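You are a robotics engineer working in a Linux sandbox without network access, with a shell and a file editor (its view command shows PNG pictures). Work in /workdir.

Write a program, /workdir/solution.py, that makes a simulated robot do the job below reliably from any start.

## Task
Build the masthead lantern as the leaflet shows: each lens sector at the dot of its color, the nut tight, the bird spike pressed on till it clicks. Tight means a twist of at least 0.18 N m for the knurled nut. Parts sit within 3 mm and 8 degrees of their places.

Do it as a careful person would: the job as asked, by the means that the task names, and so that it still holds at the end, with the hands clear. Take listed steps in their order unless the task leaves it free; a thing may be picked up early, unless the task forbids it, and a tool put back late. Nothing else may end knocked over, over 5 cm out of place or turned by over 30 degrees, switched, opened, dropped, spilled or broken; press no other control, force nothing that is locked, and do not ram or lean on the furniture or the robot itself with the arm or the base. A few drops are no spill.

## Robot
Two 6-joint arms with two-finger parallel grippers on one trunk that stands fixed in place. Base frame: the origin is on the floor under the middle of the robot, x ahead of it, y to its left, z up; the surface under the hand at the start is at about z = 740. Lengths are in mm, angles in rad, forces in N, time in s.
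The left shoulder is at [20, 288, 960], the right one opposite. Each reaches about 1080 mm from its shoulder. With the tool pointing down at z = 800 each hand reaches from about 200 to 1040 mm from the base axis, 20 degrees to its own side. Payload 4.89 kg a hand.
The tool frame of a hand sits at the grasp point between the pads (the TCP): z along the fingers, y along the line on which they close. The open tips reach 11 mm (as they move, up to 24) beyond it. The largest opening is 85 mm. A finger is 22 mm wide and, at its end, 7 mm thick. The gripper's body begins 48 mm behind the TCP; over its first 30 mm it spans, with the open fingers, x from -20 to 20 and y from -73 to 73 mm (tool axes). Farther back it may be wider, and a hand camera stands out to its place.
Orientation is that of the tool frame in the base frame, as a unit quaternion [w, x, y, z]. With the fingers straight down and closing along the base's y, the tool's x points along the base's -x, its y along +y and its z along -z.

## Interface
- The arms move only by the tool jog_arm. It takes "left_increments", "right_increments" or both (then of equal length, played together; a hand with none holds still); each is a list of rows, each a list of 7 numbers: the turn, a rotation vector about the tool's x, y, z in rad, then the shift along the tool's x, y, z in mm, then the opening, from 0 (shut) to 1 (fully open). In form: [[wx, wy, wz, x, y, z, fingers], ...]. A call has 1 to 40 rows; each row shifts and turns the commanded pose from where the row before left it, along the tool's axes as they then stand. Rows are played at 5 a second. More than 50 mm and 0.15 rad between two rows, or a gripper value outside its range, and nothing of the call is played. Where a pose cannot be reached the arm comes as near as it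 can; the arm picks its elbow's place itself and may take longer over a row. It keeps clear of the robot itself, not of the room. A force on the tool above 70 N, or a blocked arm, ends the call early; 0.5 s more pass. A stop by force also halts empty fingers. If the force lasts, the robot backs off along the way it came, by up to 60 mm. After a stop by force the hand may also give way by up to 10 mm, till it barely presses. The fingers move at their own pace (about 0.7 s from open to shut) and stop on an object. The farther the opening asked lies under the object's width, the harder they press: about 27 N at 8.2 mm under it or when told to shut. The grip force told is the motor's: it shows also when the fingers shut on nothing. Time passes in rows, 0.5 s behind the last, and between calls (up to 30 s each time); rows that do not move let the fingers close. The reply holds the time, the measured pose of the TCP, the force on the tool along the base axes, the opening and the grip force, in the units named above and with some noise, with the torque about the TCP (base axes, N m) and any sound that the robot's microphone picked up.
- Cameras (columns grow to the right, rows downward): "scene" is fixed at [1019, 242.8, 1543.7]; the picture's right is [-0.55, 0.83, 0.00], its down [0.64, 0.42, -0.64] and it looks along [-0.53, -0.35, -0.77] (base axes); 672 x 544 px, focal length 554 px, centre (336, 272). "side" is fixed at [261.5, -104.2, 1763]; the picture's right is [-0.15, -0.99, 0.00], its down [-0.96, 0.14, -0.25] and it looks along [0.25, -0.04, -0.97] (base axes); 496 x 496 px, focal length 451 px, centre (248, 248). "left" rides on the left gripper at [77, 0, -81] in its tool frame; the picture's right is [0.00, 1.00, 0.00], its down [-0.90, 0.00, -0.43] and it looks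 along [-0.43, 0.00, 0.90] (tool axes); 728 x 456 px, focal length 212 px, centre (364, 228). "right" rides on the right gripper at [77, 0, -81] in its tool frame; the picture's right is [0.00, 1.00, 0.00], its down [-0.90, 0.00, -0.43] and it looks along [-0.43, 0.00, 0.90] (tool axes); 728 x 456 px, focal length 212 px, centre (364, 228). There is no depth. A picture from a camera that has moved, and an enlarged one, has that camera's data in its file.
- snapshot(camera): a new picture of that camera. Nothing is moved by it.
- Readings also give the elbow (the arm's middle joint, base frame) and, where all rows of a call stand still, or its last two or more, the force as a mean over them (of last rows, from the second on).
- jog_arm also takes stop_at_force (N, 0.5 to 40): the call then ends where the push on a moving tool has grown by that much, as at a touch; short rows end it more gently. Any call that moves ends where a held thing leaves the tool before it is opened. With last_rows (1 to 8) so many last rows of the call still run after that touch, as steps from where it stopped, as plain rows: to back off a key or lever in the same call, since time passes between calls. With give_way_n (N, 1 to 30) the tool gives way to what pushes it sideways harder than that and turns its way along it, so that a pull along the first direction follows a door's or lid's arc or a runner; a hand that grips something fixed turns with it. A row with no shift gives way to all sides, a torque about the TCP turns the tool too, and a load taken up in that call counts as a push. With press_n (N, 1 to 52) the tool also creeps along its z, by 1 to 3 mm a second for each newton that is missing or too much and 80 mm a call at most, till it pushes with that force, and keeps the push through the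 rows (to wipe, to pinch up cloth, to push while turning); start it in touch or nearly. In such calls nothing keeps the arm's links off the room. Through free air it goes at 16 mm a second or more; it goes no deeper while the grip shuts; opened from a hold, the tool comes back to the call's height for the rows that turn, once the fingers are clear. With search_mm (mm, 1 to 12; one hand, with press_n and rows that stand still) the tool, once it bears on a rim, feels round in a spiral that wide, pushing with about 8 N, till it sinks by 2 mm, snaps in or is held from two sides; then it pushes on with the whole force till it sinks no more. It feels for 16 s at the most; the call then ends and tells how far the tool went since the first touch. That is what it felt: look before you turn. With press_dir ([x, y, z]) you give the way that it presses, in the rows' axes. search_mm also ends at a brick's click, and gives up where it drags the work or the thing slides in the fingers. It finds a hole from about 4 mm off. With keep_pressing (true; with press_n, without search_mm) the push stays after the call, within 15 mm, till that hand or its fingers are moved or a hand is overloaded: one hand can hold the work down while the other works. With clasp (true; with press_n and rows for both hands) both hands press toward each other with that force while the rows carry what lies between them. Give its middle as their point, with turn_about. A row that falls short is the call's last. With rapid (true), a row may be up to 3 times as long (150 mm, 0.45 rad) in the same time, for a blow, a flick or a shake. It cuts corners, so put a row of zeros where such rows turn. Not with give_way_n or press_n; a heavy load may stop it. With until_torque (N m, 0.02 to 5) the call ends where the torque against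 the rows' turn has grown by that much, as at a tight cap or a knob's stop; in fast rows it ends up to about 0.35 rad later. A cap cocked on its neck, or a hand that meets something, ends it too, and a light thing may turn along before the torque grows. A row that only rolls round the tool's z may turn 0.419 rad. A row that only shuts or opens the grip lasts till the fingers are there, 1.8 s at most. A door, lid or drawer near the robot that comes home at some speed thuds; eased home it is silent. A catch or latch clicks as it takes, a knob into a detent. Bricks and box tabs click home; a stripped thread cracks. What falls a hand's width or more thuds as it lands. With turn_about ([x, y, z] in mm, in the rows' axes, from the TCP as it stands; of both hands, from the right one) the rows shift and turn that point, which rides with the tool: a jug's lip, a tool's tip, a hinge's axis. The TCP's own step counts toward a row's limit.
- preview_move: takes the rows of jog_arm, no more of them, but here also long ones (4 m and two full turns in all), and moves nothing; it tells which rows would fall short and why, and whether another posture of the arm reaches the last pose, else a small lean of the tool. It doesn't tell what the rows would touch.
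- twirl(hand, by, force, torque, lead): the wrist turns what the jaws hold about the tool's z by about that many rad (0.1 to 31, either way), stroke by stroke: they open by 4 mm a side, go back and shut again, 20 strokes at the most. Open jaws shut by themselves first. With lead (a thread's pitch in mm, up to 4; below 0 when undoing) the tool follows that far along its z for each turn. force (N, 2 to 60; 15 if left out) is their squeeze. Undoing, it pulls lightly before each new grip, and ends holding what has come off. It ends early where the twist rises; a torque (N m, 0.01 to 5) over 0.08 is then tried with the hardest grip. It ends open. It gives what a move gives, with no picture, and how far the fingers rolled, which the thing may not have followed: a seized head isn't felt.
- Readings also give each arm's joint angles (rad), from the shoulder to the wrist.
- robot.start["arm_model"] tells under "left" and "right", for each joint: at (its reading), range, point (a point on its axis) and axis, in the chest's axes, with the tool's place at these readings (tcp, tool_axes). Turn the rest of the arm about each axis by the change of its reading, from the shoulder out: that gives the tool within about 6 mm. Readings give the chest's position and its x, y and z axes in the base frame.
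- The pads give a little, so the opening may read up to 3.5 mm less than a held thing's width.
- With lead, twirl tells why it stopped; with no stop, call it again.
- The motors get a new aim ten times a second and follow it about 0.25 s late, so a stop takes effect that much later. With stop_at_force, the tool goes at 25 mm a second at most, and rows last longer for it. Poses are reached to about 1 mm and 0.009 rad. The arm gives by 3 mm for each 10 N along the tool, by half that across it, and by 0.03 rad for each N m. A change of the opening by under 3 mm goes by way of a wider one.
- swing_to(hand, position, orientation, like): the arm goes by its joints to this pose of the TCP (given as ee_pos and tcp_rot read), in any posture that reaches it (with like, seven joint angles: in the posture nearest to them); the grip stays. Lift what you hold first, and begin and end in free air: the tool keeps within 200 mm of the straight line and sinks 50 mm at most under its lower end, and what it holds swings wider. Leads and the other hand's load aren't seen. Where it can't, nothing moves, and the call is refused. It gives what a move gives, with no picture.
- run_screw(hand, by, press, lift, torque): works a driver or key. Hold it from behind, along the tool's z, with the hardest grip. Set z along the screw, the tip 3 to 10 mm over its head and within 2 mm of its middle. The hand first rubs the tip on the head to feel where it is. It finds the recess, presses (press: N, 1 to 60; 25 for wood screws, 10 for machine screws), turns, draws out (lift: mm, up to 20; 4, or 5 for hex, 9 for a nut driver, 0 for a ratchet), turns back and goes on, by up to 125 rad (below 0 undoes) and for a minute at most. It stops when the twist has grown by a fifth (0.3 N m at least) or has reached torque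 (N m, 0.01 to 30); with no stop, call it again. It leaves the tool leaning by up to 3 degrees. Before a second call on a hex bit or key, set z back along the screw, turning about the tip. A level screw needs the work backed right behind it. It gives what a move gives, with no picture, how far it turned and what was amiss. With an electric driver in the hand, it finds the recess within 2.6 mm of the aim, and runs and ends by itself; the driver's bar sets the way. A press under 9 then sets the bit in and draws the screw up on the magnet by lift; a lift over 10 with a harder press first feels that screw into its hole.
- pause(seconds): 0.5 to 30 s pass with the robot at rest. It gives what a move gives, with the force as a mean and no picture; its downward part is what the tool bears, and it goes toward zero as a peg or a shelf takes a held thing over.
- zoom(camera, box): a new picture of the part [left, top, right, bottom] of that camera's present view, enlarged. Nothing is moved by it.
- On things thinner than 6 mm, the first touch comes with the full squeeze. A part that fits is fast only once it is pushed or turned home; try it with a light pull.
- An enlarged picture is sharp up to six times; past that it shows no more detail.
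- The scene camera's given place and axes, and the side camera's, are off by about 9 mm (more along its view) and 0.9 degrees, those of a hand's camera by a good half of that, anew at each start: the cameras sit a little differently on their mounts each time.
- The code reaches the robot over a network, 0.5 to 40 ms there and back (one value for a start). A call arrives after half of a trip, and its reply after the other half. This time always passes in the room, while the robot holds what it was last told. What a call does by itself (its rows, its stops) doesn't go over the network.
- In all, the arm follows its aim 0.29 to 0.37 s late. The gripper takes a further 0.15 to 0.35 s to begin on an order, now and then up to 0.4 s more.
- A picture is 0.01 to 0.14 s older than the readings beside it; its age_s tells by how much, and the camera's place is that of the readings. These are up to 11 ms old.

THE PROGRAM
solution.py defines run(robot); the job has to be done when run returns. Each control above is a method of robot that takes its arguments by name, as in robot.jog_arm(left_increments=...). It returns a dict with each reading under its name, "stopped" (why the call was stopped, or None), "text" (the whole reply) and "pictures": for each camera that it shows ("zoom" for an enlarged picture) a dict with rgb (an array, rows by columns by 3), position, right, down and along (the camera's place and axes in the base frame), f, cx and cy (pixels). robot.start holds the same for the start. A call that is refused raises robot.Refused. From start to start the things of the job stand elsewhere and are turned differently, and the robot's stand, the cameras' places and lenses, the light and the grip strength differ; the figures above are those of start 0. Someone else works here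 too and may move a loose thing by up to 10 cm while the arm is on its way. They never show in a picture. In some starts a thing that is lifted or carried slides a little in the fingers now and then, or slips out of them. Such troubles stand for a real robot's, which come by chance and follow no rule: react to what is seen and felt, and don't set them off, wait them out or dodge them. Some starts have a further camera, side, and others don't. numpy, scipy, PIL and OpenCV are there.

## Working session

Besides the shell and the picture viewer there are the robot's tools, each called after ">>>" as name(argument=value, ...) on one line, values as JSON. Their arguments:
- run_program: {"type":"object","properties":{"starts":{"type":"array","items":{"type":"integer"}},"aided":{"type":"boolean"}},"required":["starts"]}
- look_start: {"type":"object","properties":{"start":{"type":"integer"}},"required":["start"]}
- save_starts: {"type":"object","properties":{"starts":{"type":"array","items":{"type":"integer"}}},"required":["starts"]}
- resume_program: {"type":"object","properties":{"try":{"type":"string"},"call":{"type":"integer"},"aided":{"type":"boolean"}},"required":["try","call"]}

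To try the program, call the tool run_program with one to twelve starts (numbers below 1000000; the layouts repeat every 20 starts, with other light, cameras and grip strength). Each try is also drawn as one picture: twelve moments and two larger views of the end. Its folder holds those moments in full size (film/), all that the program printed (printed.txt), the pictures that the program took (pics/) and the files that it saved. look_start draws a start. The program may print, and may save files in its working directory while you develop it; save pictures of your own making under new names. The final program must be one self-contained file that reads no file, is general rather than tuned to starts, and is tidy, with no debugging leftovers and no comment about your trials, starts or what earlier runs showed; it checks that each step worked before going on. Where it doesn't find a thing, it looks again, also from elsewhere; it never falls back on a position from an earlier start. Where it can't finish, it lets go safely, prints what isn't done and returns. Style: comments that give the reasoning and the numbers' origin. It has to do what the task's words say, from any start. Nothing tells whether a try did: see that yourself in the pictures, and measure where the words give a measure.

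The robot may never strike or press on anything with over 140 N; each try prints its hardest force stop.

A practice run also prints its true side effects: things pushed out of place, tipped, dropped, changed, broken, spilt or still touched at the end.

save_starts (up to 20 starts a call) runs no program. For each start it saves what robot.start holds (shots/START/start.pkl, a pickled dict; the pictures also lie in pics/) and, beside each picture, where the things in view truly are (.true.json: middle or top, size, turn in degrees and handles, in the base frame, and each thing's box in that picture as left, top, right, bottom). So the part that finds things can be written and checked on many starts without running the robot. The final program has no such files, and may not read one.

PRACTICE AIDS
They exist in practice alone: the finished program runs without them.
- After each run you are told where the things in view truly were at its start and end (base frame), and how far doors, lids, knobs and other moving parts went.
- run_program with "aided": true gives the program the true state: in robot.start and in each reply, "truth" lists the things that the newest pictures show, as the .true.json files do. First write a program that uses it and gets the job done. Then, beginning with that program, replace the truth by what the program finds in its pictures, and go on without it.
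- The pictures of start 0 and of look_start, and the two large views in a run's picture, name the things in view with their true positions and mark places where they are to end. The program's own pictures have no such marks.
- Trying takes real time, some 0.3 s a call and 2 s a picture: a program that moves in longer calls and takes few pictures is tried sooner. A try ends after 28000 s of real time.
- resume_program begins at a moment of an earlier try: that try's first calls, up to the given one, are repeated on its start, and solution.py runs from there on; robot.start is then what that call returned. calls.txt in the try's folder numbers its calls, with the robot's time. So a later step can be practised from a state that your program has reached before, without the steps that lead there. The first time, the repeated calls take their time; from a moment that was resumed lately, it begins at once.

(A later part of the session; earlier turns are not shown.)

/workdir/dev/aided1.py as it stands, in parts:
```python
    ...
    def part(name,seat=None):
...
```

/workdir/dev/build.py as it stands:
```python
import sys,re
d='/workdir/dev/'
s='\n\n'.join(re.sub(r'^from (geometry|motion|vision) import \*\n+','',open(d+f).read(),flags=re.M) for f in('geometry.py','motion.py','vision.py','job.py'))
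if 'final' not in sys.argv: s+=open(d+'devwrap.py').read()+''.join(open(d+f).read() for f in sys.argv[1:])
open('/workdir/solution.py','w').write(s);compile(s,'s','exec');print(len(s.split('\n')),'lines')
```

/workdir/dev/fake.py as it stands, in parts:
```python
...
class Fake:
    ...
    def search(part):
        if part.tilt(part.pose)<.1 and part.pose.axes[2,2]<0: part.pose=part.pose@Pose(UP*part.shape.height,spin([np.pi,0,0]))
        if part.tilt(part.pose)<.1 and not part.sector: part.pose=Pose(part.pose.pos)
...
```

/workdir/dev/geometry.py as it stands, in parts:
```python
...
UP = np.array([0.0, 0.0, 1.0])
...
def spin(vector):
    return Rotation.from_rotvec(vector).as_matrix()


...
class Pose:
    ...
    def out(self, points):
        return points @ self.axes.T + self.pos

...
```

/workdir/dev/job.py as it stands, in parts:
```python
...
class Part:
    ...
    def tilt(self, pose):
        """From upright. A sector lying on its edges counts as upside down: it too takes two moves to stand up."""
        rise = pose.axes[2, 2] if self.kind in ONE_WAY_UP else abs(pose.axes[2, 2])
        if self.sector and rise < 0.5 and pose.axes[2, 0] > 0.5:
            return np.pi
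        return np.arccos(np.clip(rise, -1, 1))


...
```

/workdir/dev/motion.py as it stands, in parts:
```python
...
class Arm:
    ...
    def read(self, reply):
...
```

```bash
cd /workdir/dev; sed -n 441,860p job.py
```

```text
            for tool, handicap in grips(arm, part):
                if not (arm.reaches(tool) and arm.reaches(tool.shifted(60 * UP))):
                    continue
                handicap += 12 * sum(tool.gap_to(failed) < 25 for failed in self.failed_grips) - 4 * (arm is self.arm)
                for spare in (16, 9):
                    opening = part.width(tool.inverse() @ part.pose) + spare
                    room = self.room(arm, tool, opening, obstacles)
                    if room > -3:
                        options.append((room - handicap + spare, arm, tool, opening))
                        break
        return [option[1:] for option in sorted(options, key=lambda option: -option[0])]

    def plan(self, part):
        """The best grip that leads somewhere: arm, pose, opening, the kind of grip and its errand."""
        tilt = part.tilt(part.pose)
        stages = ([(self.top_grips, MOUNT)] * int(tilt < 0.06)
                  + [(self.top_grips, SHIFT) if tilt < 0.5 else (self.side_grips, RAISE), (self.side_grips, SHIFT)])
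        for grips, errand in stages:
            for arm, tool, opening in self.ranked(part, grips)[:150]:
                hold = tool.inverse() @ part.pose
                goal, lift = self.destination(arm, part, hold, tool, errand)
                if goal:
                    self.use(arm)
                    there = goal @ hold.inverse()
                    if arm.can_visit([tool.shifted(60 * UP), tool, there.shifted(lift * UP), there]):
                        return tool, opening, grips, errand
        raise Trouble(f"the {part.name} lies where no hand can take it")

    def fetch(self, part):
        """Take the part off the table, unless a look from close by shows that it lies otherwise than planned."""
        planned, opening, grips, errand = self.plan(part)
        self.arm.opening, part.near = opening, part.middle
        try:
            if errand == MOUNT:
                self.travel(planned.shifted(60 * UP))
                part.pose = self.recognise(part, part.near, fallen=False)
            else:
                part.pose = self.look_closely(part, part.near, yaw_and_lean(planned.axes)[0])
            if not part.pose:
                return
            tool = min((tool for tool, _ in grips(self.arm, part)), key=planned.gap_to)
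            if planned.gap_to(tool) > 15 or self.room(self.arm, tool, opening, self.obstacles(but=part)) < -4:
                return
            if errand != MOUNT:
                self.travel(tool.shifted(60 * UP))
            self.take(part, tool)
        except Blocked:
            pass
        if not self.held:
            self.failed_grips.append(planned)
        elif errand != MOUNT:
            self.put_down(errand)

    def take(self, part, tool):
        """Come down around the part and shut the fingers; open them again if they meet something or miss it."""
        arm, opening = self.arm, self.arm.opening
        drop = max(4, part.pose.out(part.shape.hull)[:, 2].max() + 4 - arm.hull(tool, opening)[:, 2].min())
        if arm.settle(tool.shifted(drop * UP), 0 * UP):
            arm.touch(-drop * UP, 6)
        short = arm.tool.pos[2] - tool.pos[2]
        if short < 3:
            if arm.stopped or abs(short) > 0.6:
                arm.move(arm.aim.shifted(UP * (1 if arm.stopped else -0.8 * short)))
            arm.grip(0)
            if -5 < arm.width - part.width(arm.tool.inverse() @ part.pose) < 3:
                self.held = part
                return self.note_hold(arm.tool, part.pose)
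        self.let_go(opening)

    def let_go(self, opening):
        self.held = None
        self.arm.grip(opening)
        self.arm.back_off(25 * UP)

    def note_hold(self, tool, pose):
        """Across the fingers the part is always in the middle, whatever the camera says."""
        self.hold = tool.inverse() @ pose
        across = self.hold.out(self.held.shape.hull)[:, 1]
        self.hold.pos[1] -= (across.min() + across.max()) / 2

    def measure_hold(self):
        """How the part really sits between the fingers: it may have turned or slid on the way. A slide along the
        fingers looks much like one across them, so it has to fit clearly better to be believed."""
        self.check_grip()
        shape, turns, pose = self.held.shape, self.held.sector, self.arm.tool @ self.hold
        middle, fits = pose.out(shape.middle), []
        view = self.view(middle, 38)
        for slide in (0, 3, -3, -6, -9):
            poses = [pose.turned(UP * turn, middle).shifted(UP * slide)
                     for turn in deg(np.arange(-20, 21, 4) if turns else [0])]
            found, share = fit(view, shape, best_of(view, shape, poses, 4, 0.7)[0],
                               freedom(1, 1, 1.5 if slide else 0.2, 0.02, 0.1 * turns), (8, 5, 3, 2))
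            fits.append((share - 0.15 * bool(slide), found))
        share, pose = max(fits, key=lambda found: found[0])
        if share > 0.45:
            self.note_hold(view.nominal @ self.arm.camera.inverse(), pose)

    def bottom(self):
        """Height of the held part's underside over the table."""
        return (self.arm.tool @ self.hold).pos[2] - self.table_z

    def tool_for(self, goal):
        """The hand's pose that brings the held part there; a tilt too small to be sure of is left alone."""
        tool = goal @ self.hold.inverse()
        level = Pose(tool.pos, tool_axes(yaw_and_lean(tool.axes)[0], yaw_and_lean(self.arm.aim.axes)[1]))
        return level.shifted(goal.pos - level.out(self.hold.pos)) if level.angle_to(tool) < 0.03 else tool

    def put_down(self, errand):
        """Set the held part on a free spot, and look how it has come to rest."""
        arm, part = self.arm, self.held
        for errand in (errand, SHIFT):
            goal, lift = self.destination(arm, part, self.hold, arm.aim, errand)
            if goal:
                break
        else:
            raise Trouble(f"there is no room to put the {part.name} down")
        self.travel((goal @ self.hold.inverse()).shifted(lift * UP))
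        arm.move(arm.aim.shifted((14 - lift) * UP), step=20)
        arm.touch(-16 * UP, 3, 2)
        self.check_grip()
        part.near = (arm.tool @ self.hold).out(part.shape.middle)
        self.let_go(arm.width + 16)
        part.pose = self.look_closely(part, part.near)


# ---------------------------------------------------------------------------------------------------------------------
# Building
# ---------------------------------------------------------------------------------------------------------------------

# The gripper's body is 48 mm behind the TCP, so with the rod between the fingers the TCP stays this high.
LOWEST_OVER_ROD = ROD_TOP - 48 + 4
# How far over its seat a part may be let go. The low ones slide the rest of the way; the nut rests on the start of
# the 6 mm of thread.
LET_GO_WITHIN = dict(driver=70, core=45, deck=30, anchor=7, hood=7, nut=8, spike=4)
# A part's worst corner may seem this far from its place: the leaflet's 3 mm and a little for the measuring.
SEATED_WITHIN = 3.5
# The twist asked of the nut: the task's 0.18 N m, and more than twice the 0.03 N m noise of the wrist's sensor.
TIGHT = 0.26


class Builder(Handler):
    def hover_over_base(self, part):
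        """Carry the part over its seat and measure both. Returns the seat, or None if that is out of reach."""
        for _ in range(4):
            seat, lift = self.destination(self.arm, part, self.hold, self.arm.aim, MOUNT)
            if seat is None:
                return None
            self.travel(self.tool_for(seat).shifted(lift * UP))
            before = self.base
            if self.track_base():
                self.measure_hold()
                return self.base @ before.inverse() @ seat
            self.search_base()
        raise Trouble("the lantern base cannot be measured")

    def thread_on_rod(self, part, seat):
        """True once the part is down the rod as far as the hand can follow it. It is pushed harder where it rubs
        on the way, but not where it stands on the rod's tip."""
        arm, tool = self.arm, self.tool_for(seat)
        arm.settle(tool.shifted(UP * (ROD_TOP + 4 - part.seat)), self.hold.pos)
        self.check_grip()
        lowest = max(self.table_z + LOWEST_OVER_ROD, tool.pos[2] - (3 if part.kind == "spike" else 1))
        for force in (6, 10, 14):
            stopped = arm.touch(UP * (lowest - arm.aim.pos[2]), force)
            self.check_grip()
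            height = self.bottom() - part.seat
            if not stopped or height < (8 if part.kind == "nut" else 1) or force > 6 and self.bottom() > ROD_TOP - 3:
                break
        return height < LET_GO_WITHIN[part.kind]

    def lower_into_groove(self, part, seat):
        """True once the sector stands over the groove with the fingertips down at the posts. It passes the posts
        3 mm outside its place, and is then drawn in against them, which lines it up."""
        arm, outward = self.arm, seat.axes[:, 0]
        lowest = POST_TOP - TIP_HEIGHT[part.kind] - part.seat
        arm.move(self.tool_for(seat).shifted(3 * outward + 52 * UP), step=25)
        self.check_grip()
        stopped = arm.touch((lowest + 8 - 52) * UP, 5)
        self.check_grip()
        if stopped:
            return False
        self.measure_hold()
        arm.move(self.tool_for(seat).shifted((lowest + 5) * UP - 0.5 * outward), step=2)
        arm.touch(-12 * UP, 4, 1.5)
        self.check_grip()
        return self.bottom() < part.seat + lowest + 2.5

    def mount(self, part):
        seat = self.hover_over_base(part)
        if seat is None:
            self.put_down(SHIFT)
        elif (self.lower_into_groove if part.sector else self.thread_on_rod)(part, seat):
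            self.let_go(self.arm.width + 9)
            self.review(part)
        else:
            self.lift_off()

    def lift_off(self):
        self.arm.move(self.arm.aim.shifted(UP * (ROD_TOP + 14 - self.bottom())), step=10)
        self.check_grip()

    def find_on_base(self, view, part):
        """The part's pose at its seat or near it, or None: a sector may have tipped outward, the others may hang
        on the rod. Of a sector only the top rim counts, as the groove has the outline of its foot."""
        seat, shape = self.base @ part.place, part.shape
        if part.sector:
            poses = [seat.turned(lean * seat.axes[:, 1], seat.out(25 * heading(0))) for lean in deg(range(0, 33, 2))]
        else:
            poses = [seat.shifted(z * UP) for z in range(ROD_TOP - part.seat)]
        pose, _ = best_of(view, shape, poses, 0, 1)
        pose, _ = fit(view, shape, pose, freedom(0.7, 0.7, 0.7, 0.04 if part.sector else 0.02, 0.04 * part.sector))
        points, pixels, along = view.trace(shape, pose)
        upper = pose.into(points)[:, 2] > 40 * part.sector - 1
        return pose if view.nearest(pixels[upper], along[upper], 1.5)[0].mean() > 0.42 else None

    def out_of_seat(self, part):
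        """How far the part's worst corner is from where it belongs."""
        seat = self.base @ part.place
        return norm(part.pose.out(part.shape.hull) - seat.out(part.shape.hull), axis=1).max() if part.pose else np.inf

    def check_seat(self, part, within=SEATED_WITHIN):
        """Look whether the part sits right, from other sides too if it doesn't seem to."""
        part.near = self.base.pos
        for turn in (None, None, 1.2, -1.2, 0.4) if part.sector else (None, 1.2, -1.2):
            part.pose = self.find_on_base(self.inspect_base(turn, None if part.sector else part), part)
            part.seated = self.out_of_seat(part) < within
            if part.seated:
                return
            if part.sector and part.pose and part.pose.into(self.base.pos + 60 * UP)[0] < -3:
                self.tuck(part)

    def tuck(self, part):
        """Push a sector that has tipped outward back upright, 7 mm under its top, with the side of the shut fingers
        (11 mm from the TCP): from well outside the flange to 1 mm short of the sector's 26 mm radius."""
        arm, seat = self.arm, self.base @ part.place
        yaw = min(seat.yaw, seat.yaw + np.pi, key=lambda yaw: abs(wrap(yaw - arm.facing(seat.pos))))
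        tool = Pose(self.base.pos + 63 * seat.axes[:, 0] + UP * (53 + fingertip(0)), tool_axes(yaw))
        arm.opening = 0
        self.travel(tool.shifted(20 * UP))
        if not arm.touch(-20 * UP, 5):
            arm.touch(-25 * seat.axes[:, 0], 4, 2)
            arm.move(tool, step=10)

    def review(self, part):
        """After a part was let go or has fallen over the base: see that it sits and that the sectors, which stand
        loose until the deck is on, still do. If it doesn't sit, take it off again."""
        self.check_seat(part, dict(nut=10, spike=6).get(part.kind, SEATED_WITHIN))  # these two are not yet home
        if not any(other.seated for other in self.parts if other.kind == "deck"):
            for other in self.parts:
                if other.sector and other.seated and other is not part:
                    self.check_seat(other)
                    if not other.seated:
                        return self.take_back(other)
        if not part.seated:
            self.take_back(part)

    def take_back(self, part):
        """Grip a part that sits badly on the base; if the fingers find nothing there, it is lost."""
        arm = self.arm
        if part.sector or not part.pose:
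            part.pose = self.base @ part.place
        tools = [tool for tool, _ in sorted(self.top_grips(arm, part), key=lambda grip: grip[1]) if arm.reaches(tool)]
        if tools:
            tool = tools[0].shifted(UP * max(0, self.table_z + LOWEST_OVER_ROD - 2 - tools[0].pos[2]) * (not part.sector))
            arm.opening = part.width(tool.inverse() @ part.pose) + 10
            self.travel(tool.shifted(UP * (self.table_z + ROD_TOP + 14 - part.pose.pos[2])))
            self.take(part, tool)
        if self.held:
            self.lift_off()
        else:
            part.pose = None

    def advance(self, part):
        """Do the next thing that the part's state asks for."""
        part.tries += 1
        if part.tries > 30:
            raise Trouble(f"the {part.name} could not be put in place")
        if self.hold and self.held and self.arm.width < self.held.width(self.hold) - 6:
            print(f"The {part.name} slipped from the fingers.")
            part.pose, part.near = None, self.arm.tool.pos
            self.let_go(part.width(self.hold) + 16)
            if apart(part.near, self.base.pos) < 60:
                self.review(part)
        elif self.held:
            self.mount(part)
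        elif part.pose:
            self.fetch(part)
        else:
            self.search(part)

    def holding_poses(self):
        """Ways for a hand to press the flange down: leaning by 45 degrees, clear of the other hand, its fingers
        66 mm apart astride the 60 mm collar. Each with the pose that the hand comes in from."""
        options, obstacles = [], self.loose_things()
        for (arm, other), yaw in product((self.arms, self.arms[::-1]), deg(np.arange(0, 360, 15))):
            axes = tool_axes(yaw, deg(45))
            tool = Pose(self.base.pos - 20 * heading(yaw) + 6 * UP - axes @ [11, 0, fingertip(66)], axes)
            back = tool.shifted(8 * UP - 110 * axes[:, 2])
            if arm.reaches(tool) and arm.reaches(back) and other.reaches(self.over_nut(other, 90)):
                room = min(self.room(arm, pose, 66, obstacles) for pose in (tool, back))
                if room > 3:
                    options.append((abs(wrap(yaw + arm.sign * deg(60))) - room / 10, arm, other, tool, back))
        return [option[1:] for option in sorted(options, key=lambda option: option[0])]

    def over_nut(self, arm, height):
        """The hand on the lantern's axis, its fingertips this far over the hood."""
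        return Pose(self.base.pos + UP * (111 + height + fingertip(26)), tool_axes(arm.facing(self.base.pos)))

    def hold_base(self):
        """The base stands loose and would turn with the nut, so one hand presses it down; returns that hand.
        20 N at the flange holds about twice the twist asked."""
        options = self.holding_poses()
        for _ in range(15):
            if not options:
                break
            holder, turner, tool, back = options.pop(0)
            before = self.base
            self.use(turner)
            self.inspect_base(0)
            if apart(self.base.pos, before.pos) < 10:
                if not holder.can_visit([back.shifted(60 * UP), back, tool]):
                    continue
                holder.opening = 66
                self.travel(back, holder)
                self.inspect_base(0)
            if apart(self.base.pos, before.pos) >= 10:
                options = self.holding_poses()
                continue
            tool, along = tool.shifted(self.base.pos - before.pos), tool.axes[:, 2]
            if holder.move(tool.shifted(8 * UP - 30 * along), step=20) and not holder.touch(30 * along, 6):
                holder.touch(-12 * UP, 4)
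                holder.press_down(20)
                if holder.force[2] > 12 and norm(holder.tool.pos - tool.pos) < 6:
                    return holder
            self.release_base(holder)
        raise Trouble("no hand can hold the base while the nut is turned")

    def release_base(self, holder):
        holder.back_off(12 * UP)
        holder.back_off(-100 * holder.aim.axes[:, 2])

    def tighten(self, nut):
        """Run the nut down its six turns of 1 mm, then try the twist once more to see that it holds."""
        holder, arm = self.hold_base(), self.arm
        self.track_base()
        turned, proofs = 0, 0
        arm.opening = 2 * nut.shape.radius + 12
        arm.move(self.over_nut(arm, 25), step=20)
        for _ in range(14):
            tool = self.over_nut(arm, 3.5 + max(0, 6 - turned / (2 * np.pi)))
            if norm(arm.tool.pos - tool.pos) > 1.5:
                arm.settle(Pose(tool.pos, tool_axes(yaw_and_lean(arm.tool.axes)[0])), 0 * UP)
            turned += arm.twirl(by=1 if proofs else 5.2, lead=1, torque=TIGHT)
            proofs += "torque asked" in (arm.stopped or "")
            if proofs == 2:
                break
        self.let_go(2 * nut.shape.radius + 12)
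        self.release_base(holder)
        self.park(holder)
        self.check_seat(nut)
        if proofs < 2 or not nut.seated:
            raise Trouble("the nut does not get tight")

    def press_home(self, spike):
        """The spike mostly clicks as it is put on. If it hasn't, the fingertips press on the shoulder of its
        16 mm cap, on either side of the needle."""
        for force in (10, 16, 24):
            if any(arm.heard_snap for arm in self.arms):
                return
            self.inspect_base(0)
            self.arm.opening = 9
            above = self.base.pos + UP * (spike.seat + 16 + 12 + fingertip(9))
            self.arm.settle(Pose(above, tool_axes(self.arm.facing(above))), 0 * UP)
            self.arm.touch(-20 * UP, force, 2)
            self.arm.back_off(45 * UP)
        self.check_seat(spike, 1.5)
        if not spike.seated:
            raise Trouble("the bird spike does not click")

    def build(self):
        self.explore()
        for step, part in enumerate(self.parts):
            while undone := [earlier for earlier in self.parts[:step + 1] if not earlier.seated]:
                with suppress(Dropped):
                    self.advance(self.held or undone[0])
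            if part.kind == "nut":
                self.tighten(part)
            if part.kind == "spike":
                self.press_home(part)

    def withdraw(self):
        """Set down what is still held, and take both hands away."""
        mishaps = Trouble, Dropped, self.arm.robot.Refused
        with suppress(*mishaps):
            if self.held:
                self.put_down(SHIFT)
        with suppress(*mishaps):
            if self.held:
                self.arm.touch(-self.bottom() * UP, 3)
                self.let_go(self.arm.width + 16)
        for arm in self.in_turn():
            with suppress(*mishaps):
                self.park(arm)


def run(robot):
    builder = Builder(robot)
    try:
        builder.build()
        print("The lantern is built, the nut is tight and the bird spike is on.")
    except Exception as reason:     # whatever went wrong, the hands have to come clear
        print(f"Stopped: {reason}.")
        print("Not in place:", ", ".join(part.name for part in builder.parts if not part.seated) or "nothing")
    builder.withdraw()
```

```bash
cd /workdir/dev; cat fake.py; echo ------; cat dg.py; echo ------; cat st.py; echo -----; cat lg.py; echo ----; cat x_drop.py; echo ----; cat t_v.py; cat data.py; ls /workdir /workdir/*/ | head -80
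```

```text
import sys,pickle,json,glob,time,traceback
sys.path.insert(0,'/workdir/dev')
import job
from job import *
np.set_printoptions(precision=1,suppress=True,linewidth=170)
def kindof(name):
    for k in SHAPES:
        if k in name.split(): return k
class Fake:
    class Refused(Exception): pass
    def __init__(s,n):
        s.start=pickle.load(open(f'/workdir/shots/{n}/start.pkl','rb'));s.state=dict(s.start);s.rows=0;s.b=None;s.worst=99
    def jog_arm(s,**k):
        side='left' if 'left_increments' in k else 'right';rows=k[side+'_increments'];assert len(rows)<=40
        w,x,y,z=s.state[side+'_tcp_rot'];P=Pose(s.state[side+'_ee_pos'],Rotation.from_quat([x,y,z,w]).as_matrix());arm=s.b.arms[side=='right']
        for r in rows:
            assert (norm(r[:3])<=.15 or norm(r[:2])+norm(r[3:6])==0 and abs(r[2])<=.419) and norm(r[3:6])<=50,r
            P=P@Pose(r[3:6],spin(r[:3]));s.rows+=1
            _,st,roll=arm.posture(P)
            if st>812 or abs(roll)>3 or norm(arm.out_to_wrist(P))<295 and s.rows>60: s.bad.add((side,int(st/10)*10,round(roll),int(norm(arm.out_to_wrist(P))/10)*10))
        x,y,z,w=Rotation.from_matrix(P.axes).as_quat();op=rows[-1][6]*85
        s.state.update({side+'_tcp_rot':[w,x,y,z],side+'_ee_pos':P.pos+[0,0,4*('press_n' in k)],side+'_width':s.part.width((arm.tool.inverse()@s.part.pose) if not s.b.held else s.b.hold)-1 if op==0 else op,'stopped':None,side+'_force':[0,0,20]});return s.state
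    def twirl(s,**k): return dict(s.state,stopped='torque asked')
    def preview_move(s,**k):
        rows=list(k.values())[0]
        if len(rows)>40 or sum(norm(r[3:6]) for r in rows)>4000 or sum(norm(r[:3]) for r in rows)>12.5: s.bad.add('preview')
        return dict(text='every row')
def setup(n):
    R=Fake(n);R.bad=set();B=Builder(R);R.b=B;T=[]
    for f in glob.glob(f'/workdir/shots/{n}/**/*.true.json',recursive=True):
        j=json.load(open(f));j=j if isinstance(j,list) else list(j.values())[-1]
        T+=[t for t in j if all(t['centre']!=u['centre'] for u in T)]
    for t in T:
        k=kindof(t['name']);c=np.array(t['centre'])
        if t['name']=='leaflet':
            nn=heading(deg(t['yaw']+90));e=np.cross(UP,nn)
            B.leaflet=np.array([(*(c+nn*(d-96)+e*s)[:2],12,740+min(20+1.7*d,250)) for s in range(-210,211,20) for d in range(10,200,20)]);continue
        ax=spin(UP*deg(t['yaw']-90*(k=='base'))*(k in DOTS or k=='base'));p=c-ax@SHAPES[k].middle;p[2]=740
        if k=='base': B.base=Pose(p,ax)
        else: next(q for q in B.parts if q.kind==k and q.pose is None).pose=Pose(p,ax)
    sp=np.array([(x,y,740.) for x in range(380,800,30) for y in range(-400,400,30)]);B.free_spots=sp[apart(sp[:,None],B.leaflet).min(1)>75] if len(B.leaflet) else sp
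    B.view=lambda *a:None;B.track_base=lambda *a:True;B.measure_hold=lambda:None
    def cs(part,slack=0): B.inspect_base();part.sector and B.tuck(part);part.seated=True;part.pose=B.base@part.place
    B.check_seat=cs
    def search(part):
        if part.tilt(part.pose)<.1 and part.pose.axes[2,2]<0: part.pose=part.pose@Pose(UP*part.shape.height,spin([np.pi,0,0]))
        if part.tilt(part.pose)<.1 and not part.sector: part.pose=Pose(part.pose.pos)
    B.search=search;job.detect=lambda *a:[(1,R.part.pose)];job.print=lambda *a:a[0]=='hold' and R.out.append(f'H{a[1][0]}{a[2][0]:.0f}')
    plan=B.plan;R.out=[]
    def p2(part):
        o=plan(part);R.out.append(B.arm.side[0]+('' if o[3]==MOUNT else '*')+(f'({part.kind})' if B.room(B.arm,o[0],o[1],B.obstacles(part))<6 else ''));return o
    B.plan=p2
    return R,B
def one(n):
    R,B=setup(n);t0=time.time()
    try:
        for part in B.parts:
            R.part=part
            if part.pose is None: R.out.append('?');continue
            while not part.seated: B.advance(part)
            if part.kind=='nut': B.tighten(part)
            if part.kind=='spike': B.press_home(part);B.withdraw()
    except Trouble as e: R.out.append(str(e))
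    return f"{n} {B.base.pos[:2]} {' '.join(R.out)} rows {R.rows} {time.time()-t0:.0f}s {R.bad or ''}"
if __name__=='__main__':
    from multiprocessing import Pool
    with Pool(2) as p:
        for l in p.imap(one,range(20)): print(l[:230])
------
from lg import *
def digest(run,tw=True):
    L=load(run);out=[];last=None;picks={};tws=[]
    for e in L:
        m=e['msg'];k=e['tag'].split(':')[0][:3];t=round(e.get('t',0) or 0)
        if e['call']=='note':
            if m.startswith('#plan'): picks[k]=picks.get(k,0)+1
            if m.startswith('#plan') and not m.endswith('mount'): out.append(f'{t}{k}:'+m.split()[-1]+m.split()[-2][4:])
            if m.startswith(('#take False','#take_back','X ')): out.append(f'{t}{k}:'+m.strip('#'))
            if re.match('#(track_base|thread_on_rod|lower_into_groove) False',m): out.append(f'{t}{k}:{m[1:7]}-'+m.split()[-1]*(m[2]!='r'))
            if m.startswith('#adjust') and (m.endswith('failed') or float(m.split()[-1])>.3): out.append('adj'+m.split()[-1])
            g=re.search(r'(\w)\w+ off ([\d.]+|inf)$',m)
            if g and float(g[2])>(9 if k=='nut' else 2.7): out.append(f'{t}{k}:{g[1]}off{g[2]}')
            if 'slipped' in m: out.append(f'{t}{k}:SLIP')
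            if m.startswith(('EXC','Not done','Stopped')): out.append(m.strip().split('\n')[-1][-110:])
        else:
            if e['call']=='twirl': tws.append(f"{e.get('fingers rolled',0):.1f}"+('!' if e['stopped'] else ''))
            h=re.search(r'heard: ([^|]*)',m)
            if h and 'thud' not in h[1]: out.append(f'{t}{k}:'+h[1].strip())
            if e.get('stopped') and 'release_base' not in e['tag'] and not re.search('as much as was asked|torque asked|held thing left',e['stopped']): out.append(f"{t}{k}:[{e['tag'].split('/')[-1][-12:]} {short(e['stopped'])[-45:]}]")
            if 'out of reach' in m: out.append(f'{t}{k}:reach')
    p=' '.join(f'{k}x{n}' for k,n in picks.items() if n>1+(k=='cor'))
    return f"{run[4:]} t{t} {p} | {' '.join(out)} | {' '.join(tws) if tw else ''}"
if __name__=='__main__':
    for r in runs(*sys.argv[1:]): print(digest(r)[:1500])
------
from d2 import *
import re
# story: notes with the true state of the part at work
def story(run,t0=0,t1=1e9,pat=''):
    tr=[];last=''
    for e in load(run):
        if 'truth' in e: tr=e['truth']
        if e['call']!='note' or not t0<=e['t']<=t1: continue
        m=e['msg'];k=e['tag'].split(':')[0]
        if not k or m.startswith(('#track_base True','#measure','#take True','#detect_base')): continue
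        T=' '.join(f"({x['centre'][0]:.0f},{x['centre'][1]:.0f},{x['centre'][2]-740:.0f} y{x['yaw']:.0f} t{x['tilt']})" for x in tr if kindof(x['name'])==k)
        m=re.sub(r'\.\d*(?=[ \]])','',re.sub(r' +',' ',m.replace('[ ','['))) if not m.startswith('#detect') else re.sub(r'\.\d?(?=[ \]])','',re.sub(r' +',' ',m.replace('[ ','[')))
        m=m.replace('#detect '+k,'det').replace('#detect ','det:')
        s=f"{e['t']:.0f} {k[:3]} {e['tag'].split('/')[-1].split(':')[-1][:6]} {m[:95]} {T if T!=last else ''}";last=T
        if re.search(pat,s): print(s)
if __name__=='__main__': story(sys.argv[1],*map(float,sys.argv[2:4]),*sys.argv[4:])
-----
import pickle,sys,re,glob,numpy as np
def short(m): return re.sub(r"(left|right) joints allow[^|]*\|?|stopped in |the force on the tool |; the commanded pose.*|\((left|right) hand\)|changed by as much as was asked",'',m)
def load(run): return pickle.load(open(f'/workdir/runs/{run}/log.pkl','rb'))
def runs(first,last=None): return [p.split('/')[-2] for p in sorted(glob.glob('/workdir/runs/*/log.pkl'),key=lambda p:(p.split('/')[-2][:3],int(p.split('start')[-1].split('/')[0]))) if int(first)<=int(p.split('/')[-2][:3])<=int(last or first)]
if __name__=='__main__':
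    # lg.py RUN t0 t1 [regex on line] [truth name]
    L=load(sys.argv[1]);t0,t1=float(sys.argv[2]),float(sys.argv[3]);pat=sys.argv[4] if len(sys.argv)>4 else '';name=sys.argv[5] if len(sys.argv)>5 else None;t=0
    for i,e in enumerate(L):
        t=e.get('t',t)
        if not t0<=t<=t1: continue
        a=e.get('args',{});side='left' if any('left' in str(x) for x in list(a)+list(a.values())) else 'right'
        tag=e['tag'].split(':');s=f"{t:.1f} {tag[0]}:{'/'.join(x[:7] for x in tag[1].split('/')[-2:] if x)} "+(e['pic']['file'] if 'pic' in e else '')
        if side+'_ee_pos' in e: s+=f"{side[0]} {e[side+'_ee_pos']} F{e[side+'_force']} w{e[side+'_width']}"
        s+=' '+(short(e['msg'])[-700 if 'EXC' in e['msg'] else 0:][:700 if e['call']=='note' else 130] if e['call']!='zoom' else '')
        if name and 'truth' in e: s+=' '+' '.join(f"{x['centre']} y{x['yaw']} t{x['tilt']}" for x in e['truth'] if name in x['name'])
        s=re.sub(' +',' ',s.replace(', ',','))
        if re.search(pat,('N ' if e['call']=='note' else '')+s): print(s)
----

def trial(R, B, part, rng, mode):
    part.tries = 0; B.failed_grips = []
    def upright():
        while True:
            if part.pose and not B.held and part.tilt(part.pose) < 0.06: return
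            part.tries += 1
            with suppress(Dropped): B.advance(part)
    def grab():
        while not B.held:
            upright()
            with suppress(Dropped): B.advance(part)
    grab(); arm = B.arm
    for _ in range(200):
        spot = B.base.pos + rng.uniform(60, 200) * heading(rng.uniform(0, 7))
        lean, z = (rng.uniform(-75, -45), rng.uniform(110, 150)) if mode == 0 else (rng.uniform(105, 125), 215)
        tool = Pose(spot + z * UP, tool_axes(arm.facing(spot) + rng.uniform(-.6, .6), deg(lean)))
        if (apart(B.free_spots, spot).min() < 25 and spot[0] > 330 and arm.reaches(tool) and arm.reaches(tool.shifted(60 * UP))
                and B.room(arm, tool, 60, B.obstacles(shy=10)) > 10 and arm.can_visit([tool.shifted(60 * UP), tool])): break
    else: print('X no pose'); tool = arm.aim.shifted(100 * UP)
    with suppress(Dropped):
        B.travel(tool); arm.grip(arm.width + 12); arm.grip(0)
    B.advance(part)
    B.travel(B.clear_of_things(Pose(arm.tool.pos + 60 * UP, tool_axes(arm.facing(arm.tool.pos)))))
    upright()
    print('X ok')

def experiment(R, B):
    rng = np.random.default_rng(int(R.start['left_ee_pos'][0] * 10) + SEED)
    B.explore()
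    for index, mode in TRIALS:
        part = B.parts[index]
        try: trial(R, B, part, rng, mode)
        except Trouble as e:
            print('X', e); part.pose = None
            if B.held: B.let_go(80)
    for part in B.parts: part.tries = 0
    B.withdraw()
SEED = 0
TRIALS = [(0, 0), (1, 0), (7, 0), (9, 0), (10, 0), (8, 1), (5, 0), (0, 1), (6, 0), (8, 0)]
----
from d2 import *
# t_v.py run:t:kind[:n] ... -> crops round the true place in the first picture taken at or after t that shows it
ims=[]
for a in sys.argv[1:]:
    run,t,k,*n=a.split(':');L=load(run);n=int(n[0]) if n else 0
    for e in L:
        if 'pic' in e and e['t']>=float(t)-.6 and len(truths(e,k))>n:
            v=mkview(run,e);T=truths(e,k)[n]
            if v.shows(v.project(np.array(T['centre']))): break
    ims.append(text(draw(v,[],55,np.array(T['centre']),280),f"{k} {e['t']:.0f} t{T['tilt']} y{T['yaw']}"))
sheet(ims,4);print('written')
import sys,os; sys.path.insert(0,'/workdir/dev')
from lg import load
from vision import *
import vision,geometry;vision.Pose=geometry.Pose
import pickle
np.set_printoptions(precision=2,suppress=True,linewidth=160)
RUNS=['016_start1','016_start2']+[f'018_start{s}' for s in (0,3,4,5,6,7,8,9,10,11,12,13)]
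def pic(run,e): return dict(e['pic'],rgb=cv2.imread(f"/workdir/runs/{run}/{e['pic']['file']}")[...,::-1])
def shots(run,tag): return [e for e in load(run) if 'pic' in e and e['tag'].startswith(tag) and 'side' in e]
def kindof(name):
    for k in ('base','driver','core','deck','anchor','hood','nut','spike','red','green','white'):
        if k in name.split(): return k
def tpose(t):
    k=kindof(t['name']);S=SHAPES[k];ax=spin(UP*deg(t['yaw']-90*(k=='base')));c=np.array(t['centre'])
    p=c-ax@S.middle;p[2]=t['foot_top_z'][0]
    return Pose(p,ax)
def truths(e,k): return [t for t in e['truth'] if kindof(t['name'])==k]
def draw(p,view,items,size=None,centre=None,out=300):
    im=((p['rgb']/255.)**.6*255).astype('u1');s=1;o=np.zeros(2)
    if size:
        c=view.project(centre);h=size*view.scale(centre);s=out/(2*h);o=c-h
        im=cv2.warpAffine(im,np.array([[s,0,-o[0]*s],[0,s,-o[1]*s]]),(out,out),flags=cv2.INTER_CUBIC)
    im=np.ascontiguousarray(im)
    for S,P in items:
        _,px,al=view.trace(S,P);f,_=view.nearest(px,al,1.5)
        for u,g in zip(px,f): cv2.circle(im,tuple(((u-o)*s*16).astype(int)),12,(0,255,0) if g else (255,0,255),-1,cv2.LINE_AA,4)
    return im
def sheet(ims,cols,fn='/workdir/v/a.png'):
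    ims=list(ims)+[ims[0]*0]*(-len(ims)%cols)
    cv2.imwrite(fn,np.vstack([np.hstack(ims[i:i+cols]) for i in range(0,len(ims),cols)])[...,::-1])
def text(im,s): cv2.putText(im,s,(3,13),0,.45,(255,255,0),1,cv2.LINE_AA);return im
MOUNT=pickle.load(open('/workdir/dev/mounts.pkl','rb')) if os.path.exists('/workdir/dev/mounts.pkl') else {}
_T={}
def tabletint(run,side):
    if (run,side) not in _T:
        _T[run,side]=np.median([np.log(pic(run,e)['rgb'][::6,::6].astype('f4')+12)@TINT.T for e in shots(run,'survey') if e['side']==side],axis=(0,1,2))
    return _T[run,side]
def mkview(run,e,cal=True):
    p=pic(run,e);v=View(p,MOUNT.get((run,e['side']),[np.zeros(6)])[0]*cal,tabletint(run,e['side']));v.p=p;return v
/workdir:
dev
pics
runs
shots
solution.py
start0
v

/workdir/dev/:
__pycache__
aided1.py
build.py
cal0.py
d2.py
data.py
det.pkl
devwrap.py
dg.py
fake.py
geometry.py
job.py
job_v24.py
lg.py
lib0.py
mont.py
motion.py
motion_v24.py
mounts.pkl
ortho.py
proxy.py
slides.py
slips.py
st.py
t_base.py
t_cal.py
t_col.py
t_core.py
t_det.py
t_fall.py
t_fp.py
t_g.py
t_held.py
t_hold.py
t_leaf.py
t_map.py
t_map2.py
t_map3.py
t_miss.py
t_prof.py
t_rel.py
t_seat.py
t_seat2.py
t_sec.py
t_slip.py
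t_stack.py
t_tb.py
t_v.py
vision.py
vision_v24.py
x_drop.py
x_nut.py

/workdir/pics/:

/workdir/runs/:
002_start9
003_start9
004_start0
005_start0
006_start0
007_start0
008_start0
009_start0
010_start0
011_start0
012_start0
013_start0
014_start20
014_start40
```

```bash
cd /workdir/dev; python - <<'E'
s=open('fake.py').read()
a=s.index("    def search(part):");b=s.index("    plan=B.plan")
s=s[:a]+'''    def recog(part,middle,fallen=True):
        return part.pose
    B.recognise=recog;job.print=lambda *a:None
'''+s[b:]
open('fake.py','w').write(s)
E
timeout 500 python fake.py
```

```text
0 [ 440. -131.] r r r r r r r r r r r rows 1417 2s 
1 [554. 111.] r r r r r r r r l l r rows 1445 10s 
2 [ 455. -189.] r r r r r r r l l l r rows 1490 10s 
3 [571. 155.] r r r(red) l(green) l l l l l l r rows 1517 10s 
4 [348.  14.] r r r r r r r r r r r rows 1443 10s 
5 [508. -64.] r r r r r r r r r r r rows 1440 9s 
6 [285. 187.] r r r r r r r r r r l rows 1486 5s 
7 [ 484. -179.] r r r r r r r r r r r rows 1367 8s 
8 [508.  44.] r r r r(green) r r r r l l r rows 1521 10s 
9 [538. -13.] r r r r r r r r r r r rows 1389 10s 
10 [625. 303.] l l l l r* r* r* r* r* r* r* r* r* r* r* r* r* r* r* r* r* r* r* r* r* r* r* r* r* r* r* r* r* r* the white sector could not be put in place rows 3209 19s 
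11 [526. -40.] r r r r r r r r r r r rows 1419 9s 
12 [303. -25.] r r r r l l l l l(hood) l r rows 1627 9s 
13 [645. -71.] r r r r r r r r r r r rows 1434 10s 
14 [418. 109.] r r r r l l l l l l l rows 1436 7s 
15 [581.  29.] r r r r r r r r r r r rows 1399 11s 
16 [495. 263.] l r r r l l l l l l r rows 1579 10s 
17 [544. 173.] r r r r r l l l l l r rows 1522 10s 
18 [515. 174.] r r r r r r r r r r r rows 1479 10s 
19 [669. -20.] r r r r r* r* r* r* r* r* r* r* r* r* r* r* r* r* r* r* r* r* r* r* r* r* r* r* r* r* r* r* r* r* the white sector could not be put in place rows 3301 4s 
```

```bash
cd /workdir/dev; python - <<'E'
s=open('fake.py').read()
s=s.replace("    B.recognise=recog;","""    lg=B.let_go
    def let_go(op):
        part=B.held
        if part:
            P=B.arm.tool@B.hold
            if part.tilt(P)<.5: P=Pose([*P.pos[:2],740],spin(UP*P.yaw)) if P.axes[2,2]>0 else Pose([*(P.out(UP*part.shape.height))[:2],740],spin(UP*P.yaw))
            part.pose=P
        lg(op)
    B.let_go=let_go
    B.recognise=recog;""")
open('fake.py','w').write(s)
E
timeout 500 python fake.py | egrep '^(10|19) '; python build.py
```

```text
10 [625. 303.] l l l l r* l l l l l l l rows 1629 11s 
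19 [669. -20.] r r r r r* r r r r r r r rows 1550 2s 
1641 lines
```

>>> run_program(starts=[14,15,16,17,18,19], aided=true)

```text
start 14: the program ran to its end; ended at 787 s after 363 calls; force stops 0; side effects: none; picture: runs/026_start14/film.png
truly, at the start (base frame, mm): lantern base middle [418.0, 109.0, 807.0], turned 99.0 degrees; red lens sector middle [295.0, 21.0, 762.0], turned 53.0 degrees; green lens sector middle [424.0, -67.0, 762.0], turned -165.0 degrees; white lens sector middle [251.0, -262.0, 762.0], turned -82.0 degrees; driver module middle [429.0, 204.0, 751.0], turned -92.0 degrees; lamp core middle [485.0, 254.0, 751.0], turned 179.0 degrees; lamp core middle [366.0, -219.0, 751.0], turned -136.0 degrees; middle deck middle [343.0, 239.0, 749.0], turned 122.0 degrees; anchor light lens middle [385.0, -151.0, 756.0], turned 95.0 degrees; lantern hood middle [611.0, 303.0, 747.0], turned -43.0 degrees; knurled nut middle [358.0, -66.0, 746.0], turned 174.0 degrees; bird spike middle [440.0, -303.0, 766.0], turned 74.0 degrees; leaflet middle [760.0, -2.0, 873.0], turned -97.0 degrees
truly, at the end (base frame, mm): lantern base middle [417.0, 108.0, 807.0], turned 100.0 degrees; red lens sector middle [424.0, 126.0, 778.0], turned 66.0 degrees; green lens sector middle [430.0, 94.0, 778.0], turned -46.0 degrees; white lens sector middle [251.0, -262.0, 762.0], turned -82.0 degrees; driver module middle [416.0, 108.0, 761.0], turned -85.0 degrees; lamp core middle [417.0, 108.0, 783.0], turned -178.0 degrees; lamp core middle [366.0, -219.0, 751.0], turned -136.0 degrees; middle deck middle [343.0, 239.0, 749.0], turned 122.0 degrees; anchor light lens middle [385.0, -151.0, 756.0], turned 95.0 degrees; lantern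 hood middle [611.0, 303.0, 747.0], turned -43.0 degrees; knurled nut middle [358.0, -66.0, 746.0], turned 174.0 degrees; bird spike middle [440.0, -303.0, 766.0], turned 74.0 degrees
t 786 cpu 188 pics 103

start 15: the program ran to its end; ended at 706 s after 325 calls; force stops 0; side effects: none; picture: runs/026_start15/film.png
truly, at the start (base frame, mm): lantern base middle [581.0, 29.0, 807.0], turned 73.0 degrees; red lens sector middle [292.0, 249.0, 762.0], turned 31.0 degrees; green lens sector middle [426.0, 75.0, 762.0], turned 36.0 degrees; white lens sector middle [298.0, -175.0, 762.0], turned 120.0 degrees; driver module middle [486.0, 122.0, 751.0], turned 103.0 degrees; lamp core middle [374.0, 50.0, 751.0], turned -94.0 degrees; lamp core middle [506.0, 224.0, 751.0], turned -146.0 degrees; middle deck middle [304.0, 395.0, 749.0], turned 170.0 degrees; anchor light lens middle [455.0, -258.0, 756.0], turned -76.0 degrees; lantern hood middle [339.0, 174.0, 747.0], turned 100.0 degrees; knurled nut middle [470.0, -137.0, 746.0], turned -77.0 degrees; bird spike middle [383.0, -112.0, 766.0], turned -164.0 degrees; leaflet middle [777.0, 112.0, 873.0], turned -98.0 degrees
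truly, at the end (base frame, mm): lantern base middle [582.0, 29.0, 807.0], turned 73.0 degrees; red lens sector middle [597.0, 41.0, 778.0], turned 40.0 degrees; green lens sector middle [588.0, 10.0, 778.0], turned -74.0 degrees; white lens sector middle [554.0, 36.0, 779.0], turned 162.0 degrees; driver module middle [582.0, 29.0, 761.0], turned 114.0 degrees; lamp core middle [582.0, 29.0, 783.0], turned -111.0 degrees; lamp core middle [506.0, 224.0, 751.0], turned -146.0 degrees; middle deck middle [304.0, 395.0, 749.0], turned 170.0 degrees; anchor light lens middle [455.0, -258.0, 756.0], turned -76.0 degrees; lantern hood middle [339.0, 174.0, 747.0], turned 100.0 degrees; knurled nut middle [470.0, -137.0, 746.0], turned -77.0 degrees; bird spike middle [383.0, -112.0, 766.0], turned -164.0 degrees
t 706 cpu 185 pics 104

start 16: the program ran to its end; ended at 889 s after 355 calls; force stops 0; side effects: none; picture: runs/026_start16/film.png
truly, at the start (base frame, mm): lantern base middle [495.0, 263.0, 807.0], turned -13.0 degrees; red lens sector middle [261.0, 233.0, 762.0], turned 13.0 degrees; green lens sector middle [377.0, 71.0, 762.0], turned 120.0 degrees; white lens sector middle [297.0, -78.0, 762.0], turned -161.0 degrees; driver module middle [471.0, 453.0, 751.0], turned -153.0 degrees; lamp core middle [271.0, 314.0, 751.0], turned -76.0 degrees; lamp core middle [383.0, -153.0, 751.0], turned 116.0 degrees; middle deck middle [365.0, 356.0, 749.0], turned -155.0 degrees; anchor light lens middle [401.0, -6.0, 756.0], turned 14.0 degrees; lantern hood middle [345.0, 237.0, 747.0], turned -118.0 degrees; knurled nut middle [475.0, -66.0, 746.0], turned 144.0 degrees; bird spike middle [536.0, -157.0, 766.0], turned 33.0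 degrees; leaflet middle [746.0, 33.0, 873.0], turned -92.0 degrees
truly, at the end (base frame, mm): lantern base middle [528.0, 317.0, 807.0], turned -15.0 degrees; red lens sector middle [541.0, 302.0, 778.0], turned -49.0 degrees; green lens sector middle [510.0, 311.0, 778.0], turned -161.0 degrees; white lens sector middle [533.0, 335.0, 778.0], turned 75.0 degrees; driver module middle [528.0, 317.0, 761.0], turned -170.0 degrees; lamp core middle [528.0, 317.0, 783.0], turned -95.0 degrees; lamp core middle [528.0, 317.0, 825.0], turned 158.0 degrees; middle deck middle [528.0, 317.0, 804.0], turned -159.0 degrees; anchor light lens middle [528.0, 317.0, 825.0], turned 54.0 degrees; lantern hood middle [528.0, 317.0, 844.0], turned -106.0 degrees; knurled nut middle [528.0, 317.0, 856.0], turned 107.0 degrees; bird spike middle [528.0, 317.0, 891.0], turned 77.0 degrees
t 889 cpu 121 pics 89

start 17: the program ran to its end; ended at 1105 s after 475 calls; force stops 0; side effects: none; picture: runs/026_start17/film.png
truly, at the start (base frame, mm): lantern base middle [544.0, 173.0, 807.0], turned 107.0 degrees; red lens sector middle [408.0, 58.0, 762.0], turned -120.0 degrees; green lens sector middle [500.0, -79.0, 762.0], turned -6.0 degrees; white lens sector middle [362.0, -165.0, 762.0], turned -86.0 degrees; driver module middle [384.0, -87.0, 751.0], turned -65.0 degrees; lamp core middle [468.0, 45.0, 751.0], turned 154.0 degrees; lamp core middle [314.0, -106.0, 751.0], turned -77.0 degrees; middle deck middle [599.0, 326.0, 749.0], turned -74.0 degrees; anchor light lens middle [457.0, -206.0, 756.0], turned -6.0 degrees; lantern hood middle [406.0, 158.0, 747.0], turned 34.0 degrees; knurled nut middle [549.0, -32.0, 746.0], turned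 -34.0 degrees; bird spike middle [534.0, -295.0, 766.0], turned -13.0 degrees; leaflet middle [770.0, -66.0, 873.0], turned -89.0 degrees
truly, at the end (base frame, mm): lantern base middle [544.0, 174.0, 807.0], turned 107.0 degrees; red lens sector middle [549.0, 193.0, 778.0], turned 74.0 degrees; green lens sector middle [559.0, 162.0, 778.0], turned -40.0 degrees; white lens sector middle [526.0, 169.0, 778.0], turned -161.0 degrees; driver module middle [544.0, 174.0, 761.0], turned -56.0 degrees; lamp core middle [544.0, 174.0, 783.0], turned 175.0 degrees; lamp core middle [544.0, 174.0, 825.0], turned -39.0 degrees; middle deck middle [544.0, 174.0, 804.0], turned -89.0 degrees; anchor light lens middle [544.0, 174.0, 825.0], turned 29.0 degrees; lantern hood middle [544.0, 174.0, 844.0], turned 35.0 degrees; knurled nut middle [544.0, 174.0, 856.0], turned -110.0 degrees; bird spike middle [544.0, 174.0, 891.0], turned 29.0 degrees
t 1105 cpu 155 pics 107

start 18: the program ran to its end; ended at 724 s after 363 calls; force stops 0; side effects: none; picture: runs/026_start18/film.png
truly, at the start (base frame, mm): lantern base middle [515.0, 174.0, 807.0], turned 147.0 degrees; red lens sector middle [315.0, -47.0, 762.0], turned -62.0 degrees; green lens sector middle [248.0, 18.0, 762.0], turned 73.0 degrees; white lens sector middle [294.0, -147.0, 762.0], turned 156.0 degrees; driver module middle [298.0, 266.0, 751.0], turned -91.0 degrees; lamp core middle [460.0, 334.0, 751.0], turned 171.0 degrees; lamp core middle [323.0, 18.0, 751.0], turned 81.0 degrees; middle deck middle [348.0, 398.0, 749.0], turned -147.0 degrees; anchor light lens middle [409.0, -68.0, 756.0], turned 125.0 degrees; lantern hood middle [390.0, 119.0, 747.0],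 turned -91.0 degrees; knurled nut middle [468.0, 5.0, 746.0], turned -44.0 degrees; bird spike middle [582.0, -176.0, 766.0], turned -143.0 degrees; leaflet middle [761.0, 54.0, 873.0], turned -86.0 degrees
truly, at the end (base frame, mm): lantern base middle [505.0, 89.0, 807.0], turned 145.0 degrees; red lens sector middle [498.0, 107.0, 778.0], turned 109.0 degrees; green lens sector middle [532.0, 87.0, 778.0], turned 0.0 degrees; white lens sector middle [294.0, -147.0, 762.0], turned 156.0 degrees; driver module middle [505.0, 88.0, 761.0], turned -113.0 degrees; lamp core middle [460.0, 334.0, 751.0], turned 171.0 degrees; lamp core middle [505.0, 88.0, 783.0], turned 68.0 degrees; middle deck middle [348.0, 398.0, 749.0], turned -147.0 degrees; anchor light lens middle [409.0, -68.0, 756.0], turned 125.0 degrees; lantern hood middle [390.0, 119.0, 747.0], turned -91.0 degrees; knurled nut middle [468.0, 5.0, 746.0], turned -44.0 degrees; bird spike middle [582.0, -176.0, 766.0], turned -143.0 degrees
t 724 cpu 140 pics 120

start 19: the program ran to its end; ended at 954 s after 364 calls; force stops 0; side effects: none; picture: runs/026_start19/film.png
truly, at the start (base frame, mm): lantern base middle [669.0, -20.0, 807.0], turned 124.0 degrees; red lens sector middle [454.0, 101.0, 762.0], turned 106.0 degrees; green lens sector middle [453.0, -207.0, 762.0], turned 88.0 degrees; white lens sector middle [542.0, -385.0, 762.0], turned -19.0 degrees; driver module middle [512.0, 272.0, 751.0], turned 100.0 degrees; lamp core middle [567.0, 57.0, 751.0], turned 150.0 degrees; lamp core middle [543.0, -26.0, 751.0], turned 79.0 degrees; middle deck middle [462.0, -75.0, 749.0], turned -128.0 degrees; anchor light lens middle [555.0, -257.0, 756.0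], turned -27.0 degrees; lantern hood middle [541.0, 147.0, 747.0], turned -134.0 degrees; knurled nut middle [582.0, -145.0, 746.0], turned -153.0 degrees; bird spike middle [640.0, -136.0, 766.0], turned -76.0 degrees
truly, at the end (base frame, mm): lantern base middle [669.0, -20.0, 807.0], turned 124.0 degrees; red lens sector middle [667.0, 1.0, 778.0], turned 92.0 degrees; green lens sector middle [687.0, -26.0, 778.0], turned -23.0 degrees; white lens sector middle [653.0, -29.0, 778.0], turned -146.0 degrees; driver module middle [668.0, -19.0, 761.0], turned 70.0 degrees; lamp core middle [669.0, -19.0, 825.0], turned 134.0 degrees; lamp core middle [668.0, -19.0, 783.0], turned 70.0 degrees; middle deck middle [668.0, -19.0, 804.0], turned -136.0 degrees; anchor light lens middle [668.0, -19.0, 825.0], turned -12.0 degrees; lantern hood middle [668.0, -19.0, 844.0], turned -152.0 degrees; knurled nut middle [669.0, -20.0, 856.0], turned 145.0 degrees; bird spike middle [640.0, -136.0, 766.0], turned -76.0 degrees
t 954 cpu 118 pics 86
```

```bash
cd /workdir/dev; python dg.py 26
```

```text
start14 t786 redx5 | 279red:SLIP 285red:roffinf 287red:roffinf 290red:roffinf 295red:roffinf 300red:roffinf 324red:take False 324red:take_back red False 334red:shift180 370red:raise180 407red:raise89 490red:roff17.5 551whi:shift0 560whi:reach 561whi:reach 564whi:reach 565whi:reach 566whi:reach 567whi:reach 573whi:reach 574whi:reach 580whi:reach 581whi:reach Stopped: the white sector is nowhere to be seen. | 
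start15 t706  | 300red:roff15.6 350gre:goff15.3 408whi:woffinf 411whi:woffinf 416whi:woffinf 422whi:woffinf 427whi:woffinf 453whi:take False 453whi:take_back white False Stopped: the white sector is nowhere to be seen. | 
start16 t889  | 877spi:snap | 5.2 5.2 5.2 5.2 5.2 5.2 5.2 2.3! 0.0!
start17 t1105 whix4 decx2 | 355whi:SLIP 360whi:woff19.1 373whi:woff14.4 388whi:woffinf 394whi:woffinf 399whi:woffinf 422whi:take False 422whi:take_back white False 432whi:raise180 472whi:raise90 546whi:woff16.6 559whi:woff11.0 601dec:SLIP 1091spi:snap | 5.2 5.2 5.2 5.2 5.2 5.2 5.2 1.6! 0.0!
start18 t724 redx3 grex3 | 275red:SLIP 281red:roffinf 283red:roffinf 289red:roffinf 295red:roffinf 300red:roffinf 322red:take False 322red:take_back red False 393red:raise90 475gre:raise89 552gre:goffinf 554gre:goffinf 558gre:goffinf 564gre:goffinf 568gre:goffinf 592gre:take False 592gre:take_back green False Stopped: the green sector is nowhere to be seen. | 
start19 t954 whix2 | 339whi:shift0 Stopped: the nut does not get tight. | 5.2 5.2 5.2 5.2 5.2 5.2 5.2 2.0! 1.0 1.0 1.0 1.0 1.0 1.0
```

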